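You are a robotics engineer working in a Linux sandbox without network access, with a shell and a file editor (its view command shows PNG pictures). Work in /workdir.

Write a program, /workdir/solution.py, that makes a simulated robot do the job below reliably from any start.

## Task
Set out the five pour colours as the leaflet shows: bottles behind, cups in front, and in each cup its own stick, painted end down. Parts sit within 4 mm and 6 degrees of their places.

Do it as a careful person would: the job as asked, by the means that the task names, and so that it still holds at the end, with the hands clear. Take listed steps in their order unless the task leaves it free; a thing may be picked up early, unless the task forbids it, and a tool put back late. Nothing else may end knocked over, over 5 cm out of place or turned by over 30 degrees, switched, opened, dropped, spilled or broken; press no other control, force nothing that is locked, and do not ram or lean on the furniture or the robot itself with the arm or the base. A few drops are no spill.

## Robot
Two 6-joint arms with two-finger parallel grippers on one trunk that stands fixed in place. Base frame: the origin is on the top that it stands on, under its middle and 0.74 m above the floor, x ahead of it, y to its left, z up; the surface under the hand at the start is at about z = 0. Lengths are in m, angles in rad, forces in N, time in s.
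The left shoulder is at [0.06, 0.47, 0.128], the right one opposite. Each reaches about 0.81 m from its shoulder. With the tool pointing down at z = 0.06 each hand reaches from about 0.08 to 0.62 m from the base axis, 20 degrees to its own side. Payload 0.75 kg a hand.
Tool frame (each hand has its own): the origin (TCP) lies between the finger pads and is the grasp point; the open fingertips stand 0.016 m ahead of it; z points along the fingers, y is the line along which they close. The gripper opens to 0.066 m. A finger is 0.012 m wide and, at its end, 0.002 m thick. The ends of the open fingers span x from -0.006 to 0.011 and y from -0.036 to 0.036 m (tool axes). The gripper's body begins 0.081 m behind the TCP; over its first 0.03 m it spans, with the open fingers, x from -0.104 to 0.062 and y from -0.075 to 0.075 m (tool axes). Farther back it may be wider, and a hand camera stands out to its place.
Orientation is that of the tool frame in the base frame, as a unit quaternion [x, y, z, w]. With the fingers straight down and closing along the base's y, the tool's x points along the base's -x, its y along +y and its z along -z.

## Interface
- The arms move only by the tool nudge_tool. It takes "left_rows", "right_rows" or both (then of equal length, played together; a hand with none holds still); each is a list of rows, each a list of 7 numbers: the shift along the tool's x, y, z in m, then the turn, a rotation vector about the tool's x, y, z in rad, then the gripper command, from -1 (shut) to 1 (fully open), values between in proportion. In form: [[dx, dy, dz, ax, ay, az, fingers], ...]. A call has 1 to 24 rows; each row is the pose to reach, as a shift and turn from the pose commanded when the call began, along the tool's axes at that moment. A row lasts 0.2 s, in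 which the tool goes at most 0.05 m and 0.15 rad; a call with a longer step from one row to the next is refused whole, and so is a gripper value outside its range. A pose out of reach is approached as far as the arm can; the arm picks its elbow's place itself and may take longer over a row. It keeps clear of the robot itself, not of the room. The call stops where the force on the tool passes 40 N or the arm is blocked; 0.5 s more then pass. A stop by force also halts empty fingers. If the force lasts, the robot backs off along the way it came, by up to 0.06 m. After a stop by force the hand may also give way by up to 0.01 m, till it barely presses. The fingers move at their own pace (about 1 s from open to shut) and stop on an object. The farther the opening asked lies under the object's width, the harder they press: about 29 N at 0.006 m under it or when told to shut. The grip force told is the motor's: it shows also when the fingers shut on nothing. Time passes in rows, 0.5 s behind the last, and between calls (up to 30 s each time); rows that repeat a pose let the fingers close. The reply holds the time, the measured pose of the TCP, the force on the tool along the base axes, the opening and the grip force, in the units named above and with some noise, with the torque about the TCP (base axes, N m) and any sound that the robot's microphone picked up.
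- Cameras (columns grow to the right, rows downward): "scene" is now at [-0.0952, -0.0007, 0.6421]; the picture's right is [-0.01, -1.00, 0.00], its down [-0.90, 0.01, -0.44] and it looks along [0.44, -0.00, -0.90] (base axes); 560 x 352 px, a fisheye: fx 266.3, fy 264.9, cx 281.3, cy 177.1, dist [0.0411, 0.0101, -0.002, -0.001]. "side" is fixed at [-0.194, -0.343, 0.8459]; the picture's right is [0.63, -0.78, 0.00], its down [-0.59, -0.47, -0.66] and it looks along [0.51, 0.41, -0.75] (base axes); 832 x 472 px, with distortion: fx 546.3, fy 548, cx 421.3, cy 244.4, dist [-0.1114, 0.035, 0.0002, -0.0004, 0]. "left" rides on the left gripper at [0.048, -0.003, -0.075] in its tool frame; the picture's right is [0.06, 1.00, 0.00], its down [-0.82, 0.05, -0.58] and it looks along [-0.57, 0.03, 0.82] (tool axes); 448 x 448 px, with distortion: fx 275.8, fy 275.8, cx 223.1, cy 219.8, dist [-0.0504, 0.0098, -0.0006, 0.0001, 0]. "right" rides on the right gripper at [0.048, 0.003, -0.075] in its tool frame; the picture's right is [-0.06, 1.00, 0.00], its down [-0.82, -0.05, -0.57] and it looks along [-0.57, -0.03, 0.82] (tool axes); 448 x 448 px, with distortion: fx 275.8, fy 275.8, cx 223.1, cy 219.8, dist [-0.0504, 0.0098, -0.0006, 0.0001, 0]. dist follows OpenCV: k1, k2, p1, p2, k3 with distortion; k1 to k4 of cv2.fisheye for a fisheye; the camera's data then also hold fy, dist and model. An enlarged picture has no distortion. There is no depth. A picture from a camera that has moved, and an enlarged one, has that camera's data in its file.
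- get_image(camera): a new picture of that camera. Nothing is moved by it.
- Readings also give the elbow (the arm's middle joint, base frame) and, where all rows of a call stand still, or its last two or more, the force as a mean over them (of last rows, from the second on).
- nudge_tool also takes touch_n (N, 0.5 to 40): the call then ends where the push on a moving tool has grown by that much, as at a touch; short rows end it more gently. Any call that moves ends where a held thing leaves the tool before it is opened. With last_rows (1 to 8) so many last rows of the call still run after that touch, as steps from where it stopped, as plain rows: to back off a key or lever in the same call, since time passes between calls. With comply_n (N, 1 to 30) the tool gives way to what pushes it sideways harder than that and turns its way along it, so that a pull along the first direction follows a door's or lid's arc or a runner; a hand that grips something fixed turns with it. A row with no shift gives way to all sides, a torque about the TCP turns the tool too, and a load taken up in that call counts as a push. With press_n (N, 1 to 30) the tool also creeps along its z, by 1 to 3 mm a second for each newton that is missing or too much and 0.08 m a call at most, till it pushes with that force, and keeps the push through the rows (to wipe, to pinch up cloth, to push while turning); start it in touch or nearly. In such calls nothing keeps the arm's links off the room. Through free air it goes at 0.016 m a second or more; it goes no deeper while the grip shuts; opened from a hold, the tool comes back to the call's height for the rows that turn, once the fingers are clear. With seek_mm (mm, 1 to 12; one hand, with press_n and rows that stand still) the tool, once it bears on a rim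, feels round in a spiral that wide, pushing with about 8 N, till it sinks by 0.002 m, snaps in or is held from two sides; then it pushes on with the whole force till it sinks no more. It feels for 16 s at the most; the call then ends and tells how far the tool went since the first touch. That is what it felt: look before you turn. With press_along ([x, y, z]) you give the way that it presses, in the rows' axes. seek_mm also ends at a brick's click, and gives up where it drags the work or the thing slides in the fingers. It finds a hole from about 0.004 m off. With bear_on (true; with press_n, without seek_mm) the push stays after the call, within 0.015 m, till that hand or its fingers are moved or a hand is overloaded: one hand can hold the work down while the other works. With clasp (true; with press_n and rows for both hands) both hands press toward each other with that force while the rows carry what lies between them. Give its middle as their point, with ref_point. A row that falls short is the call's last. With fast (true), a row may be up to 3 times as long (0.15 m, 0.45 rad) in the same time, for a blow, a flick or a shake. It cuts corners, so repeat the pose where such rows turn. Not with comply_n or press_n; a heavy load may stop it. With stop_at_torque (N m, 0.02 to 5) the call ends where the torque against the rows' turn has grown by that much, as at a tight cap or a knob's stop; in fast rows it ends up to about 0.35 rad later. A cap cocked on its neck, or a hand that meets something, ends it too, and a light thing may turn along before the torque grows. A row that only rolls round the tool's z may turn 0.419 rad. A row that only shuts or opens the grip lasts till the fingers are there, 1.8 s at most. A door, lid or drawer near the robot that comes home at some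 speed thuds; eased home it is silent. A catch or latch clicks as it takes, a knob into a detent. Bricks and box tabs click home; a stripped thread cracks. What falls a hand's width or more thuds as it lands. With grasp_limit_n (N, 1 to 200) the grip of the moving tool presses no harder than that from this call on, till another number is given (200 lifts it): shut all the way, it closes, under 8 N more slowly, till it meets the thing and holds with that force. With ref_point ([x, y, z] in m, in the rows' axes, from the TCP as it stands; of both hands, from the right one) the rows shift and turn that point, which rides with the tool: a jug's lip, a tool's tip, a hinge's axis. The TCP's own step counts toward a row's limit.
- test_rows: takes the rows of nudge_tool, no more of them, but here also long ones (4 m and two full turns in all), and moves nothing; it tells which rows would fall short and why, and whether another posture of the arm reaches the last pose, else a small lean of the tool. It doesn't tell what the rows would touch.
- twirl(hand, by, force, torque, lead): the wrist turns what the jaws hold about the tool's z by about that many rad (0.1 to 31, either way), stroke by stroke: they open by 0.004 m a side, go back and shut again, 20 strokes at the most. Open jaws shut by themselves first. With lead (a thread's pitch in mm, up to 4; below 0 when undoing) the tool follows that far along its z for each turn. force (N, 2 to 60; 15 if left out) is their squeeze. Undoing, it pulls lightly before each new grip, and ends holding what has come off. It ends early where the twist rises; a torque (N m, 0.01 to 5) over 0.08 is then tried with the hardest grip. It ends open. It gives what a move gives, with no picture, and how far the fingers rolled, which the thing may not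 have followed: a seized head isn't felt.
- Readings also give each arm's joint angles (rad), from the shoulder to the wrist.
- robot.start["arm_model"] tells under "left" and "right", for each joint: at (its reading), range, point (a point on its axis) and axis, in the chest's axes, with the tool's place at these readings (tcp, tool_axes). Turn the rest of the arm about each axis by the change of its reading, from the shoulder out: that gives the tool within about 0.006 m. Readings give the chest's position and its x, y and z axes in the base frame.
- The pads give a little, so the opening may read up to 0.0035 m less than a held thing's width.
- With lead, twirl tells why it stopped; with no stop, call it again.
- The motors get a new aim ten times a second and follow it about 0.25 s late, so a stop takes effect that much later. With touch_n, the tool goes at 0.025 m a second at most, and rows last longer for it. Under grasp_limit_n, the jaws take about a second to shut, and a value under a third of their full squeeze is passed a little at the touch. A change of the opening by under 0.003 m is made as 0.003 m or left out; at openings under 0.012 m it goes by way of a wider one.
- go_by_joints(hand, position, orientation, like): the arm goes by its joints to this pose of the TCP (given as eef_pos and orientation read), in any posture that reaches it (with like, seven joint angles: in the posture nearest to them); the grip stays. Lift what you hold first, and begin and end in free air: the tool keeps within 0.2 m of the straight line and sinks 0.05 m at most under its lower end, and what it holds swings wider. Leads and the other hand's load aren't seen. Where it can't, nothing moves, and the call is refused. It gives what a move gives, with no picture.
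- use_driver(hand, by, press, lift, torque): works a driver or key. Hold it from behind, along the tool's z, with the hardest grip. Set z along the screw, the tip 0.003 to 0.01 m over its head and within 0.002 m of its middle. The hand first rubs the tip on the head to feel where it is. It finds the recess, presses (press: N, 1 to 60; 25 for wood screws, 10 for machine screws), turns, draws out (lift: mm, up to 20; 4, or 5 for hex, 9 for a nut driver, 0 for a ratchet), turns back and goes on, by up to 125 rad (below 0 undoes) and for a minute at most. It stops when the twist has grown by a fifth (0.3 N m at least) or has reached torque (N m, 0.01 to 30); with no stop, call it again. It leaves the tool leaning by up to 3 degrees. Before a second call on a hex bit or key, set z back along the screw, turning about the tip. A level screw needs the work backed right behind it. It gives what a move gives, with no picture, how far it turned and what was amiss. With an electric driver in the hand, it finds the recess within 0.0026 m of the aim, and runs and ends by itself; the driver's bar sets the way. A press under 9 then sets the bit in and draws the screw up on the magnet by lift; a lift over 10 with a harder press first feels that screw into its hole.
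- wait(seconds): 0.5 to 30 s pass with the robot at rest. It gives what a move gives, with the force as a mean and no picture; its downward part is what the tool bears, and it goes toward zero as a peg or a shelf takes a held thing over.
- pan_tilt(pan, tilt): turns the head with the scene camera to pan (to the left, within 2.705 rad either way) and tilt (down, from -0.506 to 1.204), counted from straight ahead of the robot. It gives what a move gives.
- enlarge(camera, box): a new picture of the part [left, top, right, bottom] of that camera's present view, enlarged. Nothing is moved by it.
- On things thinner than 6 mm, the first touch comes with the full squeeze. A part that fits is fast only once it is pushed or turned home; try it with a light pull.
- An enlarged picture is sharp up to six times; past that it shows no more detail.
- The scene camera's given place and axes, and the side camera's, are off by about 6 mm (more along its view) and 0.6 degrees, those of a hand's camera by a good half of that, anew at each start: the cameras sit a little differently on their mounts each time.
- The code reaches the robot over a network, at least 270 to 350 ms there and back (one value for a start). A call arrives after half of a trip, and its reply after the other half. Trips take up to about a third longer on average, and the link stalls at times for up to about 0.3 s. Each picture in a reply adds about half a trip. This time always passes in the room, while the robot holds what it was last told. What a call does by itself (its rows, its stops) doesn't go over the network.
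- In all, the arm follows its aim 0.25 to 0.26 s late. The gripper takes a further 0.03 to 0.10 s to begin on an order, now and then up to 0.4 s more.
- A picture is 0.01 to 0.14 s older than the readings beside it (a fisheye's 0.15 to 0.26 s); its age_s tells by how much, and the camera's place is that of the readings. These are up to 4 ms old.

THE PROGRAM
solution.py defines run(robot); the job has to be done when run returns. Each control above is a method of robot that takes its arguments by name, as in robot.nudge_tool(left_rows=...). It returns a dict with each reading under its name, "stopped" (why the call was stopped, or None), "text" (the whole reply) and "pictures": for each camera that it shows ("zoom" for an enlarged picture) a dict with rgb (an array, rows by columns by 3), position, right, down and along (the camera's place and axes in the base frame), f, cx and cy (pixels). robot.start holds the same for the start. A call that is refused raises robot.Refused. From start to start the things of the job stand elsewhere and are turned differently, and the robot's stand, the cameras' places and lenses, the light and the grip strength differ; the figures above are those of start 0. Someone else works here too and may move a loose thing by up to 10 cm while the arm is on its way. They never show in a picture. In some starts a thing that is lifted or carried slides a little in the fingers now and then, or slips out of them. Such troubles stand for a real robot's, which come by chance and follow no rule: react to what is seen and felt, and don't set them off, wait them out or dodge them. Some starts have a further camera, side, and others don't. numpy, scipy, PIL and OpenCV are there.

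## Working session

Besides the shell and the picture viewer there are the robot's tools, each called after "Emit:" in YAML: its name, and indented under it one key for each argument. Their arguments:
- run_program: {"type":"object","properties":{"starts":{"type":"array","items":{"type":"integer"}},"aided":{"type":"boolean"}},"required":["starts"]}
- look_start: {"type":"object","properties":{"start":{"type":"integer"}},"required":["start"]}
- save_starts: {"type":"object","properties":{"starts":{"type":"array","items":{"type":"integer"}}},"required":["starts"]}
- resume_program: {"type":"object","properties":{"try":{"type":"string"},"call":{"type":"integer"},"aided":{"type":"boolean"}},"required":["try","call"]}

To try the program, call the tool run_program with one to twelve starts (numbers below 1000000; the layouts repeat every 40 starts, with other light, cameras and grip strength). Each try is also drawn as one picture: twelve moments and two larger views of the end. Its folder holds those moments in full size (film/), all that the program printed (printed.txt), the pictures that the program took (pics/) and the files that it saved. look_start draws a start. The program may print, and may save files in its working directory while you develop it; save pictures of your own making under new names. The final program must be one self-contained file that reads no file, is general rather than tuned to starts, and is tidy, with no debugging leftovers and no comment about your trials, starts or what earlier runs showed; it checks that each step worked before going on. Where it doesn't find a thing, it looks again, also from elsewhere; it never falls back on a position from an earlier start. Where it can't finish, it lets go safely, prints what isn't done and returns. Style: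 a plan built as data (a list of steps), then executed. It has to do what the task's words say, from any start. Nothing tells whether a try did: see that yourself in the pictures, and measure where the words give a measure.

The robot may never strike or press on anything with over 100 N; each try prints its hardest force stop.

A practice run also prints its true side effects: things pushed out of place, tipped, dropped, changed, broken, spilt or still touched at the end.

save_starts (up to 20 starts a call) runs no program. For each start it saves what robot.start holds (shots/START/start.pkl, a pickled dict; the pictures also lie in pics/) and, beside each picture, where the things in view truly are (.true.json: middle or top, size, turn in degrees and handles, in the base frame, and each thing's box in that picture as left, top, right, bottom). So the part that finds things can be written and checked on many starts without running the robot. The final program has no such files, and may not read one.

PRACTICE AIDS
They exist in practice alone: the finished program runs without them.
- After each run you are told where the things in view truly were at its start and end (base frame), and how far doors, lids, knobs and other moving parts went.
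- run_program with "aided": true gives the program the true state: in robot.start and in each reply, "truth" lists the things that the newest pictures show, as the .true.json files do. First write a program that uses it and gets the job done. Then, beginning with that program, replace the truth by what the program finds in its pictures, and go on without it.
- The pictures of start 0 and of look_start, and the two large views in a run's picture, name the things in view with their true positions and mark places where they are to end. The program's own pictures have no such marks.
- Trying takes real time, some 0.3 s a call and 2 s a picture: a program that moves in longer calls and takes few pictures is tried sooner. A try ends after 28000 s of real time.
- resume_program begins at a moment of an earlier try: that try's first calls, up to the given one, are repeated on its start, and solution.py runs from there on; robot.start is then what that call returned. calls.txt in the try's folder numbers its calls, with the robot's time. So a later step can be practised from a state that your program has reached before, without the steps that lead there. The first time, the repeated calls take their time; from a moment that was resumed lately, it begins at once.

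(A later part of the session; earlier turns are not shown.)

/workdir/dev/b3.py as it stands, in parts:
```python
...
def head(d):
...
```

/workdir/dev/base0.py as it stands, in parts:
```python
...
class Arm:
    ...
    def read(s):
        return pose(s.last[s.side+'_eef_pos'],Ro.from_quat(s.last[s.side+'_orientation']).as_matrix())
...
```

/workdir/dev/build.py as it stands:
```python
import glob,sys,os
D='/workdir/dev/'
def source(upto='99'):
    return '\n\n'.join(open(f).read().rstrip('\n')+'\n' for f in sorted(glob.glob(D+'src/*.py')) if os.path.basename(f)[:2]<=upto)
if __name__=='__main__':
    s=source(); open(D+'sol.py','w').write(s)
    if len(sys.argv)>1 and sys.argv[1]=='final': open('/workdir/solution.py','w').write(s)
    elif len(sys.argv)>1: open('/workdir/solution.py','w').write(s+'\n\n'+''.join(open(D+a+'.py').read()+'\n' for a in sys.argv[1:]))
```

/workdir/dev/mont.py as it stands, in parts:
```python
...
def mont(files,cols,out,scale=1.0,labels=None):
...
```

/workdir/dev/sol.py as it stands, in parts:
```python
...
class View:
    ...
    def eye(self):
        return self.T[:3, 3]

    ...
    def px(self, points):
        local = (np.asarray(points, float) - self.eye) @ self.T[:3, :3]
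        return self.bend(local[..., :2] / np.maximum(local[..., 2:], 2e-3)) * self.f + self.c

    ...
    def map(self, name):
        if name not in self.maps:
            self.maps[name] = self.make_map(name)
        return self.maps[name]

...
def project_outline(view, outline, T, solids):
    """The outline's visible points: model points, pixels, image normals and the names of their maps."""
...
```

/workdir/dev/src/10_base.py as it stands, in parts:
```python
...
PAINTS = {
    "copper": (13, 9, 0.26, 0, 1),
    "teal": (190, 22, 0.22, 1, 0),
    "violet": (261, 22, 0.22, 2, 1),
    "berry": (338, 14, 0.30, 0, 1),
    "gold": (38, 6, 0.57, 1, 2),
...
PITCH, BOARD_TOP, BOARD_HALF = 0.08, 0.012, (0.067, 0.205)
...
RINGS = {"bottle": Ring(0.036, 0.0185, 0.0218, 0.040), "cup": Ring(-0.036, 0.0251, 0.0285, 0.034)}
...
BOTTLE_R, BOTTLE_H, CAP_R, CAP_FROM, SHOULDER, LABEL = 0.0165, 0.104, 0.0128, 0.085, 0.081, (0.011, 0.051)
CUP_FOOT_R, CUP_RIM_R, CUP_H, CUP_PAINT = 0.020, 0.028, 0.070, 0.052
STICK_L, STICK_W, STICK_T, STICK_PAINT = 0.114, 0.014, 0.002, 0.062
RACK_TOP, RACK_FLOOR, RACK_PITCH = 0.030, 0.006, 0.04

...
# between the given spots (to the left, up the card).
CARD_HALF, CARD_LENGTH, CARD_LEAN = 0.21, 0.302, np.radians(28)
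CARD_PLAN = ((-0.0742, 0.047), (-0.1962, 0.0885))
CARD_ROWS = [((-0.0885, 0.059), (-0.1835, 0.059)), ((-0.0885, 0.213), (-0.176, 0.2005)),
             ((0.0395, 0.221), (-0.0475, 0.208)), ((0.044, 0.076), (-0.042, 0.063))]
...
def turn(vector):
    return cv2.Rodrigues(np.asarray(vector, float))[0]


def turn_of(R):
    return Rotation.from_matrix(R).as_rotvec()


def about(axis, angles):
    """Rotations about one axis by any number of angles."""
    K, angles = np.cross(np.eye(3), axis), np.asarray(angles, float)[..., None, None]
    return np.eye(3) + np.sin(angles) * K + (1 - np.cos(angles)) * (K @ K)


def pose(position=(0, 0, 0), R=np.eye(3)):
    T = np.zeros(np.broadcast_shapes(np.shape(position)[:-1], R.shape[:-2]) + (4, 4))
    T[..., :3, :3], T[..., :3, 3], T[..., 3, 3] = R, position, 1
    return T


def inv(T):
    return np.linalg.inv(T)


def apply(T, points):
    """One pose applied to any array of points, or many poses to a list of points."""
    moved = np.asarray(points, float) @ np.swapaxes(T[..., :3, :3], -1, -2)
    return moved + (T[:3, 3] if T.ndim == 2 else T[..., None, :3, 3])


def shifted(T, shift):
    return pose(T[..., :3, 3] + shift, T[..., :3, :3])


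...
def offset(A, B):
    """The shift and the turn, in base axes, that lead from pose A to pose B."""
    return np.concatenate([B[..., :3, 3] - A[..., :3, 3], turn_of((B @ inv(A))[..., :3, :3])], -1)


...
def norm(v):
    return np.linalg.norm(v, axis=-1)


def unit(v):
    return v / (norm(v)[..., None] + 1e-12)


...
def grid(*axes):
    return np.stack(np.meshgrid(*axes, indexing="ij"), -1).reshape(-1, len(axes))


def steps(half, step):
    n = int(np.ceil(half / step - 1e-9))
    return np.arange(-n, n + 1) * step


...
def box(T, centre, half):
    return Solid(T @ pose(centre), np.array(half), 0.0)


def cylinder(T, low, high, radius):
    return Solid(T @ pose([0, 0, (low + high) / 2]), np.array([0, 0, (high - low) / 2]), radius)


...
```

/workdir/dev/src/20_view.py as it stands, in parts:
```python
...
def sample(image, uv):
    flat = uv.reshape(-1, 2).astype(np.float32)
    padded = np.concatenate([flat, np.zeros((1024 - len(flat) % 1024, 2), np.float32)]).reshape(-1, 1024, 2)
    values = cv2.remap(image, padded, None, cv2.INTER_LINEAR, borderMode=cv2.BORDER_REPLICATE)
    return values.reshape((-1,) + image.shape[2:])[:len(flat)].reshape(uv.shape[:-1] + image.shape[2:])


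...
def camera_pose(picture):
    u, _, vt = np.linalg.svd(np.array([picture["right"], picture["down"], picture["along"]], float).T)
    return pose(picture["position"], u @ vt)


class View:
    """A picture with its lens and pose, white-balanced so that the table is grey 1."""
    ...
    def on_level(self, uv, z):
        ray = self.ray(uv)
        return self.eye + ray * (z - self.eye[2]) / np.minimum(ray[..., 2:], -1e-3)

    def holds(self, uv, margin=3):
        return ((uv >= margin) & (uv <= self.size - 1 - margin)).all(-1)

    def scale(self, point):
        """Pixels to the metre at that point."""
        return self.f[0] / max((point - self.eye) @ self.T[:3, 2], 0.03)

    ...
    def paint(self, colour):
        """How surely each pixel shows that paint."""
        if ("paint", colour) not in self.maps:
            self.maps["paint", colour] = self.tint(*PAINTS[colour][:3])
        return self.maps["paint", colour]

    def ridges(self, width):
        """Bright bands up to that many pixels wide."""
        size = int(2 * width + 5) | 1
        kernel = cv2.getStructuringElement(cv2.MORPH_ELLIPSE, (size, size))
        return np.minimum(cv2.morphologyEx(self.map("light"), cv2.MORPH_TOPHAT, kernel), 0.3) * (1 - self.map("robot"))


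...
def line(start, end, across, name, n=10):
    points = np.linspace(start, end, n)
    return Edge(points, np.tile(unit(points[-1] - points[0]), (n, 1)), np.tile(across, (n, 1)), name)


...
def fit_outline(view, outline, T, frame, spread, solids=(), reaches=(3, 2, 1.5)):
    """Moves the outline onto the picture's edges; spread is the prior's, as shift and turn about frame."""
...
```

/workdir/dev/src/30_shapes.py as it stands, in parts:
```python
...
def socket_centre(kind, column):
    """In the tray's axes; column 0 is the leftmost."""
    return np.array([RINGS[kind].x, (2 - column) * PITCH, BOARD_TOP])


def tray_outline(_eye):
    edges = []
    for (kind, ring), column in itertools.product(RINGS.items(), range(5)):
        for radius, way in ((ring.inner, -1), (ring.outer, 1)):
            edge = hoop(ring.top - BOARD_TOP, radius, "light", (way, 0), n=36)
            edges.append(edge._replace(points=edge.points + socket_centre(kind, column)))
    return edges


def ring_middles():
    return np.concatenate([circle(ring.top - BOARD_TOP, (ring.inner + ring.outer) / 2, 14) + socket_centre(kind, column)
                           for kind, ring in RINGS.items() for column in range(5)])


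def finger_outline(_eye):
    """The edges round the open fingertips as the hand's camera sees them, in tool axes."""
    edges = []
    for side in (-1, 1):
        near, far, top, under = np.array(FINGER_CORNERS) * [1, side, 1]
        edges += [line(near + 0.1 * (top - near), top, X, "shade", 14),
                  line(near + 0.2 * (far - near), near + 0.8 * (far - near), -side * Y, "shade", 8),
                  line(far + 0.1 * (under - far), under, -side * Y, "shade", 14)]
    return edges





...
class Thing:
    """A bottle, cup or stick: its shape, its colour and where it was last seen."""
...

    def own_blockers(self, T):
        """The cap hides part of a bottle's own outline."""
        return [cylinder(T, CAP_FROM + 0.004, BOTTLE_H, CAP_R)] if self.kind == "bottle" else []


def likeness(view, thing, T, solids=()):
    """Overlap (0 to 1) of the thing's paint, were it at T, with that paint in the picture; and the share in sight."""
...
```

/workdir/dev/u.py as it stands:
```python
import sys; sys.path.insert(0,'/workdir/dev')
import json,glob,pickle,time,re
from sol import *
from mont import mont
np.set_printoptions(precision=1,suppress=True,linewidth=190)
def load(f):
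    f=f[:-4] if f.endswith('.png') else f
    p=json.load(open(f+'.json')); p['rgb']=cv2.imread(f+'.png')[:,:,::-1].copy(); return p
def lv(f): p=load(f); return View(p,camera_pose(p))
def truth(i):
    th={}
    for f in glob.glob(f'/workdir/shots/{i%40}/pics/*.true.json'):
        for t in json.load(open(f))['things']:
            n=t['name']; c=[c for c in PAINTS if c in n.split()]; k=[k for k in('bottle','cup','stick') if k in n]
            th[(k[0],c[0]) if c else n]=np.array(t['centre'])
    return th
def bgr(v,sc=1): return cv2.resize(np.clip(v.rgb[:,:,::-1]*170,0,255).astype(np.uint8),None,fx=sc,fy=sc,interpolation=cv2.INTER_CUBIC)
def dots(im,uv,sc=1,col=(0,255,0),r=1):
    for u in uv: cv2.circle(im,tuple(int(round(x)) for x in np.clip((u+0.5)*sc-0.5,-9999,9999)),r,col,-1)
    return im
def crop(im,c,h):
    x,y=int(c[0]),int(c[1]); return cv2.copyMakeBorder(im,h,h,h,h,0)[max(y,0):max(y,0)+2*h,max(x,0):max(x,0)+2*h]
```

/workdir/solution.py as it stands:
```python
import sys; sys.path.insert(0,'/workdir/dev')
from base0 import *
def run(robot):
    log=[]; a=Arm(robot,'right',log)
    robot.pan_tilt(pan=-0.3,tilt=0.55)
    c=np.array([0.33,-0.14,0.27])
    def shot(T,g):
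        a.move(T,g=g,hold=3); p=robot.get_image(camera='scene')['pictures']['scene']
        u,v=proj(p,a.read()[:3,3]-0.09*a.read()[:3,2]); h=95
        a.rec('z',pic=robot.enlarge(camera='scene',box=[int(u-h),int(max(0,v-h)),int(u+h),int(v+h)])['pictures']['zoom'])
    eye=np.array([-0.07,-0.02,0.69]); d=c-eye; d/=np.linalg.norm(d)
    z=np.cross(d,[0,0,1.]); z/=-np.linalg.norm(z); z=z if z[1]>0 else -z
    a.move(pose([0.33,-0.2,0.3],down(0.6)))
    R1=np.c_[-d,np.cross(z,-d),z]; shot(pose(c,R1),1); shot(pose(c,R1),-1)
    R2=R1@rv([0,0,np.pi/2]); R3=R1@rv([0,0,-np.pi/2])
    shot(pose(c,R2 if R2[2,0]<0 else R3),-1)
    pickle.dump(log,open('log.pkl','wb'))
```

```bash
cd /workdir/dev; python3 - <<'E'
p='/workdir/dev/src/30_shapes.py'; s=open(p).read()
s=s.replace('''def finger_outline(_eye):''','''def tray_solids(tray):
    rings = [cylinder(tray @ pose(socket_centre(kind, column)), 0, ring.top - BOARD_TOP, ring.outer)
             for kind, ring in RINGS.items() for column in range(5)]
    return rings + [box(tray, Z * BOARD_TOP / 2, [*BOARD_HALF, BOARD_TOP / 2])]


def best_on_rings(view, guesses, rings):
    """The guess of the tray's pose that puts these points of its rings on bright bands."""
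    width = 0.0035 * view.scale(guesses[len(guesses) // 2][:3, 3])
    bands = cv2.GaussianBlur(view.ridges(min(width, 9)), (0, 0), 2) - 0.05 * (1 - view.map("robot"))
    scores = []
    for part in np.array_split(guesses, len(guesses) // 2000 + 1):
        uv = view.px(apply(part, rings))
        scores.append((sample(bands, uv) * view.holds(uv)).sum(1))
    return guesses[np.concatenate(scores).argmax()]


def on_card(spots):
    spots = np.asarray(spots, float)
    return spots[..., :1] * Y + spots[..., 1:] * (turn(Y * CARD_LEAN) @ Z)


def card_outline(_eye):
    edges = []
    for ((left, low), (right, high)), way in ((((CARD_HALF, 0.003), (-CARD_HALF, CARD_LENGTH)), 1), (CARD_PLAN, -1)):
        corners = on_card([(left, low), (right, low), (right, high), (left, high)])
        for start, end in zip(corners, np.roll(corners, -1, 0)):
            outward = unit((start + end) / 2 - corners.mean(0))
            edges.append(line(start + (end - start) / 20, end - (end - start) / 20, way * outward, "light", 9))
    return edges


def card_solids(card):
    leaning = box(card @ pose(R=turn(Y * CARD_LEAN)), [0.03, 0, CARD_LENGTH / 2], [0.03, CARD_HALF, CARD_LENGTH / 2])
    return [leaning, box(card, [0.16, 0, 0.13], [0.04, CARD_HALF, 0.13])]


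def finger_outline(_eye):''')
s=s.replace("    return edges\n\n\n\n\n\ndef cup_radius","    return edges\n\n\ndef cup_radius")
s=s.replace('''    def own_blockers(self, T):''','''    def lying(self):
        """Its pose when it lies on the table with its top toward x."""
        if self.kind == "cup":
            taper = np.arctan2(CUP_RIM_R - CUP_FOOT_R, CUP_H)
            return pose(Z * CUP_FOOT_R * np.cos(taper), turn(Y * (np.pi / 2 - taper)))
        return pose(Z * (BOTTLE_R if self.kind == "bottle" else STICK_T / 2), turn(Y * np.pi / 2))

    def own_blockers(self, T):''')
open(p,'w').write(s)
E
cat > src/60_finding.py <<'E'
# ---------------------------------------------------------------- finding things

class Head:
    def __init__(self, robot):
        self.robot, self.mount, self.wide = robot, np.eye(4), None

    def view(self, picture):
        return View(picture, camera_pose(picture) @ self.mount, self.wide and self.wide.white)

    def face(self, pan, tilt):
        self.robot.pan_tilt(pan=pan, tilt=tilt)
        self.look()

    def look(self):
        self.wide = self.view(self.robot.get_image(camera="scene")["pictures"]["scene"])
        return self.wide

    def zoom(self, point, radius):
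        point = np.asarray(point, float)
        half = int(np.clip(radius * self.wide.f[0] / norm(point - self.wide.eye), 46, self.wide.size.min() / 2 - 2))
        centre = np.clip(self.wide.px(point), half, self.wide.size - 1 - half).astype(int)
        corners = np.r_[centre - half, centre + half].tolist()
        return self.view(self.robot.enlarge(camera="scene", box=corners)["pictures"]["zoom"])


def flat_poses(xs, ys, yaws):
    x, y, yaw = grid(xs, ys, yaws).T
    return pose(np.c_[x, y, np.zeros_like(x)], about(Z, yaw))


def find_tray(view, around, reach):
    """The tray's pose as that picture has it, within reach of a point; or None."""
    guesses = flat_poses(around[0] + steps(reach[0], 0.005), around[1] + steps(reach[1], 0.005), steps(0.2, 0.025))
    T = best_on_rings(view, guesses, ring_middles())
    fit = fit_outline(view, tray_outline, T, T, [0.01] * 5 + [0.1], reaches=(5, 4, 3, 2, 1.5))
    return fit.T if fit.share > 0.6 else None


def find_card(view):
    """The leaflet's pose, or None."""
    edges = card_outline(None)
    points, across = (np.concatenate([edge[i][::2] for edge in edges]) for i in (0, 2))
    light = cv2.GaussianBlur(view.map("light"), (0, 0), 1.5)
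    guesses = flat_poses(np.arange(0.44, 0.72, 0.007), np.arange(-0.2, 0.42, 0.007), steps(0.5, 0.035))
    scores = []
    for part in np.array_split(guesses, 60):
        inside, outside = (view.px(apply(part, points + side * 0.008 * across)) for side in (-1, 1))
        scores.append((np.clip(sample(light, inside) - sample(light, outside), -0.1, 0.2) * view.holds(outside)).sum(1))
    T = guesses[np.concatenate(scores).argmax()]
    fit = fit_outline(view, card_outline, T, T, [0.02, 0.02, 0.003, 0.005, 0.01, 0.1], reaches=(8, 5, 3, 2))
    return fit.T if fit.share > 0.5 else None


def read_card(view, card):
    """The colours from left to right, or None if the leaflet's pictures do not agree on them."""
    places = np.array([np.linspace(left, right, 5) for left, right in CARD_ROWS])
    uv = view.px(apply(card, on_card(places[:, :, None] + grid(steps(0.004, 0.001), steps(0.004, 0.001)))))
    votes = np.stack([sample(view.paint(colour), uv).mean((0, 2)) for colour in PAINTS], 1)
    columns, colours = linear_sum_assignment(-votes)
    agreed = (votes.argmax(1) == colours) & (votes[columns, colours] > 0.1)
    return [list(PAINTS)[i] for i in colours] if agreed.sum() >= 4 else None


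def paint_blobs(view, colour, least):
    """The middles of the largest patches of that paint; least is an area in square metres."""
    mask = cv2.morphologyEx((view.paint(colour) > 0.5).astype(np.uint8), cv2.MORPH_OPEN, np.ones((2, 2)))
    _, _, stats, middles = cv2.connectedComponentsWithStats(mask)
    largest = 1 + np.argsort(-stats[1:, cv2.CC_STAT_AREA])[:8]
    return [middles[i] for i in largest
            if stats[i, cv2.CC_STAT_AREA] > least * view.scale(view.on_level(middles[i], 0.03)) ** 2]


def climb(score, T, turning):
    """Slides a pose over the table, and turns it if asked to, for as long as the score grows."""
    best = score(T)
    for size in (0.006, 0.003, 0.0015):
        for _ in range(6):
            middle = pose(apply(T, Z * 0.04))
            tries = [shifted(T, way * size) for way in (X, -X, Y, -Y)]
            tries += [middle @ pose(R=turn(Z * way * 35 * size)) @ inv(middle) @ T for way in (-1, 1) if turning]
            scores = [score(guess) for guess in tries]
            if max(scores) <= best:
                break
            best, T = max(scores), tries[int(np.argmax(scores))]
    return best, T


def search(view, thing, standing, allowed, solids, lying):
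    """The likeness and pose of the thing's best match in the picture; standing(spot) is its upright pose there."""
    def score(T):
        return likeness(view, thing, T, solids)[0] if allowed(T) else 0.0

    best = (0.0, None)
    for uv in paint_blobs(view, thing.colour, 8e-5):
        families = [([standing(view.on_level(uv, z)) for z in PAINT_LEVELS[thing.kind]], False)]
        if lying:
            flat = pose(R=about(Z, np.arange(16) * np.pi / 8)) @ thing.lying()
            spot = view.on_level(uv, thing.lying()[2, 3]) * [1, 1, 0]
            families.append(([shifted(T, spot - T[:3, 2] * [1, 1, 0] * z)
                              for T in flat for z in PAINT_LEVELS[thing.kind]], True))
        for guesses, turning in families:
            scores = [score(T) for T in guesses]
            if max(scores) > 0.15:
                found = climb(score, guesses[int(np.argmax(scores))], turning)
                best = max(best, (found[0] * (0.9 if turning else 1), found[1]), key=lambda match: match[0])
    return best
E
python3 - <<'E'
p='/workdir/dev/src/10_base.py'; s=open(p).read()
s=s.replace('''RACK_TOP, RACK_FLOOR''','''PAINT_LEVELS = {"bottle": (0.008, 0.065), "cup": (0.028,), "stick": (0.03, 0.045)}
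RACK_TOP, RACK_FLOOR''')
open(p,'w').write(s)
E
python3 build.py; cat > b4.py <<'E'
from u import *
from b3 import head
for d in sorted(glob.glob('/workdir/runs/006_*')):
    st=int(d.split('start')[1]); th=truth(st); tray,V=head(d); t0=time.time()
    T=find_tray(V[0],(0.3,0.1),(0.1,0.15)); t1=time.time(); card=find_card(V[3]); t2=time.time()
    print(st,offset(tray,T)*1e3,'card',None if card is None else (apply(card,X*0.0965)*1e3,turn_of(card[:3,:3])*57.3,read_card(V[3],card)),th.get('colours leaflet'),round(t1-t0,1),round(t2-t1,1))
    for kind in('bottle','cup','stick'):
        o=[]
        for c in PAINTS:
            t=Thing(kind,c); R=[]
            for v in (V[0],V[1],V[2]):
                R.append(search(v,t,lambda s:pose(s*[1,1,0]+Z*(RACK_FLOOR if kind=='stick' else 0)),lambda T:apply(inv(card),T[:3,3])[0]<0 or abs(apply(inv(card),T[:3,3])[1])>0.22,[],False))
            s,T=max(R,key=lambda r:r[0]); e=(T[:2,3]-th[kind,c][:2])*1e3
            wrong=max([r[0] for r in R if r[1] is not None and norm(r[1][:2,3]-th[kind,c][:2])>0.015]+[0])
            o.append('%s %.2f/%.2f %+.0f,%+.0f'%(c[:3],s,wrong,*e))
        print('   ',kind,' | '.join(o))
    print('    t',round(time.time()-t2,1))
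E
python3 b4.py
```

```text
41 [ 0.  -0.   0.  -0.2 -0.6 -0.1] card (array([644.8, 105.4,   0.4]), array([-0.2,  1.4,  4.6]), ['copper', 'teal', 'violet', 'berry', 'gold']) [0.6 0.1 0.1] 0.6 0.7
    bottle cop 0.58/0.40 -0,-0 | tea 0.71/0.40 -1,-0 | vio 0.65/0.38 -1,-0 | ber 0.61/0.40 +0,-1 | gol 0.50/0.37 -2,+0
    cup cop 0.69/0.24 +1,+2 | tea 0.70/0.30 -0,+1 | vio 0.70/0.30 +0,-0 | ber 0.72/0.44 -0,+1 | gol 0.66/0.21 +0,+4
    stick cop 0.79/0.36 -1,+1 | tea 0.78/0.30 +1,+1 | vio 0.82/0.45 +1,+0 | ber 0.81/0.28 -0,+0 | gol 0.79/0.26 +0,+1
    t 0.7
42 [-0.  -0.   0.  -0.1 -0.1 -0.1] card (array([638.9, 236. ,   1.8]), array([-0.3,  1.6,  1.2]), ['copper', 'teal', 'violet', 'berry', 'gold']) [0.6 0.2 0.1] 0.5 0.7
    bottle cop 0.62/0.39 -0,+1 | tea 0.73/0.38 +0,-0 | vio 0.66/0.38 -0,-1 | ber 0.65/0.41 -1,-1 | gol 0.49/0.43 -1,+1
    cup cop 0.70/0.25 +1,+1 | tea 0.70/0.32 -0,+0 | vio 0.68/0.30 -1,-1 | ber 0.75/0.28 -0,+1 | gol 0.63/0.25 +2,+1
    stick cop 0.80/0.39 -1,+2 | tea 0.81/0.31 -0,+1 | vio 0.80/0.50 +2,-1 | ber 0.78/0.30 +1,-1 | gol 0.79/0.28 -1,+1
    t 0.6
44 [ 0.1  0.  -0.1  0.5 -0.4  0.3] card (array([661.6, 162.6,   1.4]), array([-0.3,  1.3, -1.7]), ['copper', 'teal', 'violet', 'berry', 'gold']) None 0.6 0.7
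    bottle cop 0.54/0.37 +0,+0 | tea 0.69/0.40 -0,+1 | vio 0.68/0.38 -0,+0 | ber 0.58/0.40 +0,+0 | gol 0.50/0.36 -1,+1
    cup cop 0.70/0.21 +1,+1 | tea 0.69/0.32 +1,+1 | vio 0.71/0.26 +1,+1 | ber 0.72/0.22 -0,+1 | gol 0.62/0.22 +2,+1
    stick cop 0.78/0.35 -1,+1 | tea 0.79/0.48 -1,+2 | vio 0.82/0.39 +1,+1 | ber 0.81/0.28 -1,+0 | gol 0.79/0.28 -0,+1
    t 0.7
45 [-0.  -0.   0.1 -1.  -1.  -0.6] card (array([640. ,  97. ,   2.1]), array([-0.4,  1.4, -6.4]), ['copper', 'teal', 'violet', 'berry', 'gold']) None 0.6 0.7
    bottle cop 0.57/0.36 -2,-1 | tea 0.71/0.40 +1,-0 | vio 0.62/0.36 -0,+1 | ber 0.63/0.40 -1,-0 | gol 0.48/0.36 -1,-0
    cup cop 0.70/0.22 +1,+0 | tea 0.70/0.42 +0,+2 | vio 0.71/0.26 +1,-0 | ber 0.73/0.26 +1,+2 | gol 0.62/0.19 +1,+1
    stick cop 0.80/0.35 +0,+1 | tea 0.82/0.31 -0,+2 | vio 0.82/0.38 +1,+0 | ber 0.81/0.28 -0,+0 | gol 0.81/0.30 +0,+1
    t 0.7
47 [-0.   0.  -0.   0.   0.6  0. ] card None None 0.6 0.7Traceback (most recent call last):
    m, n = a.shape[-2:]
    ^^^^
ValueError: not enough values to unpack (expected 2, got 0)

During handling of the above exception, another exception occurred:

Traceback (most recent call last):
  File "/workdir/dev/b4.py", line 12, in <module>
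    R.append(search(v,t,lambda s:pose(s*[1,1,0]+Z*(RACK_FLOOR if kind=='stick' else 0)),lambda T:apply(inv(card),T[:3,3])[0]<0 or abs(apply(inv(card),T[:3,3])[1])>0.22,[],False))
             ~~~~~~^^^^^^^^^^^^^^^^^^^^^^^^^^^^^^^^^^^^^^^^^^^^^^^^^^^^^^^^^^^^^^^^^^^^^^^^^^^^^^^^^^^^^^^^^^^^^^^^^^^^^^^^^^^^^^^^^^^^^^^^^^^^^^^^^^^^^^^^^^^^^^^^^^^^^^^^^^^^^^
  File "/workdir/dev/sol.py", line 932, in search
    scores = [score(T) for T in guesses]
              ~~~~~^^^
  File "/workdir/dev/sol.py", line 921, in score
    return likeness(view, thing, T, solids)[0] if allowed(T) else 0.0
                                                  ~~~~~~~^^^
  File "/workdir/dev/b4.py", line 12, in <lambda>
    R.append(search(v,t,lambda s:pose(s*[1,1,0]+Z*(RACK_FLOOR if kind=='stick' else 0)),lambda T:apply(inv(card),T[:3,3])[0]<0 or abs(apply(inv(card),T[:3,3])[1])>0.22,[],False))
                                                                                                       ~~~^^^^^^
  File "/workdir/dev/sol.py", line 83, in inv
    return np.linalg.inv(T)
           ~~~~~~~~~~~~~^^^
numpy.linalg.LinAlgError: 0-dimensional array given. Array must be at least two-dimensional
```

```bash
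cd /workdir/dev; wc -l src/*.py; sed -i 's/np.radians(28)/np.radians(29.5)/' src/10_base.py; python3 build.py; cat > b5.py <<'E'
from u import *
from b3 import head
import sol
ims=[]
ff=sol.fit_outline
def spy(v,o,T,*a,**k):
    f=ff(v,o,T,*a,**k)
    if o is card_outline:
        im=bgr(v); dots(im,project_outline(v,o,T,())[1],col=(0,0,255)); dots(im,project_outline(v,o,f.T,())[1]); ims.append(im); print(f.share,f.T[:3,3]*1e3,turn_of(f.T[:3,:3])*57.3)
    return f
sol.fit_outline=spy
for d in sorted(glob.glob('/workdir/runs/006_*')):
    tray,V=head(d); find_card(V[3])
mont(ims,3,'m.png')
E
python3 b5.py
```

```text
  170 src/10_base.py
  224 src/20_view.py
  177 src/30_shapes.py
   76 src/40_kinematics.py
  173 src/50_arm.py
  106 src/60_finding.py
  926 total
0.8194444444444444 [548.   97.6   3.4] [-0.2  0.3  4.6]
0.8888888888888888 [541.9 233.9   4.7] [-0.3  0.4  1.2]
0.8888888888888888 [564.7 165.5   4. ] [-0.3  0.2 -1.7]
0.9014084507042254 [543.6 107.8   4.8] [-0.5  0.2 -6.4]
0.28169014084507044 [551.3 133.    0.1] [-0.1 -0.5  1. ]
0.3582089552238806 [564.   67.    4.1] [-0.2 -0.7 -1.4]
```

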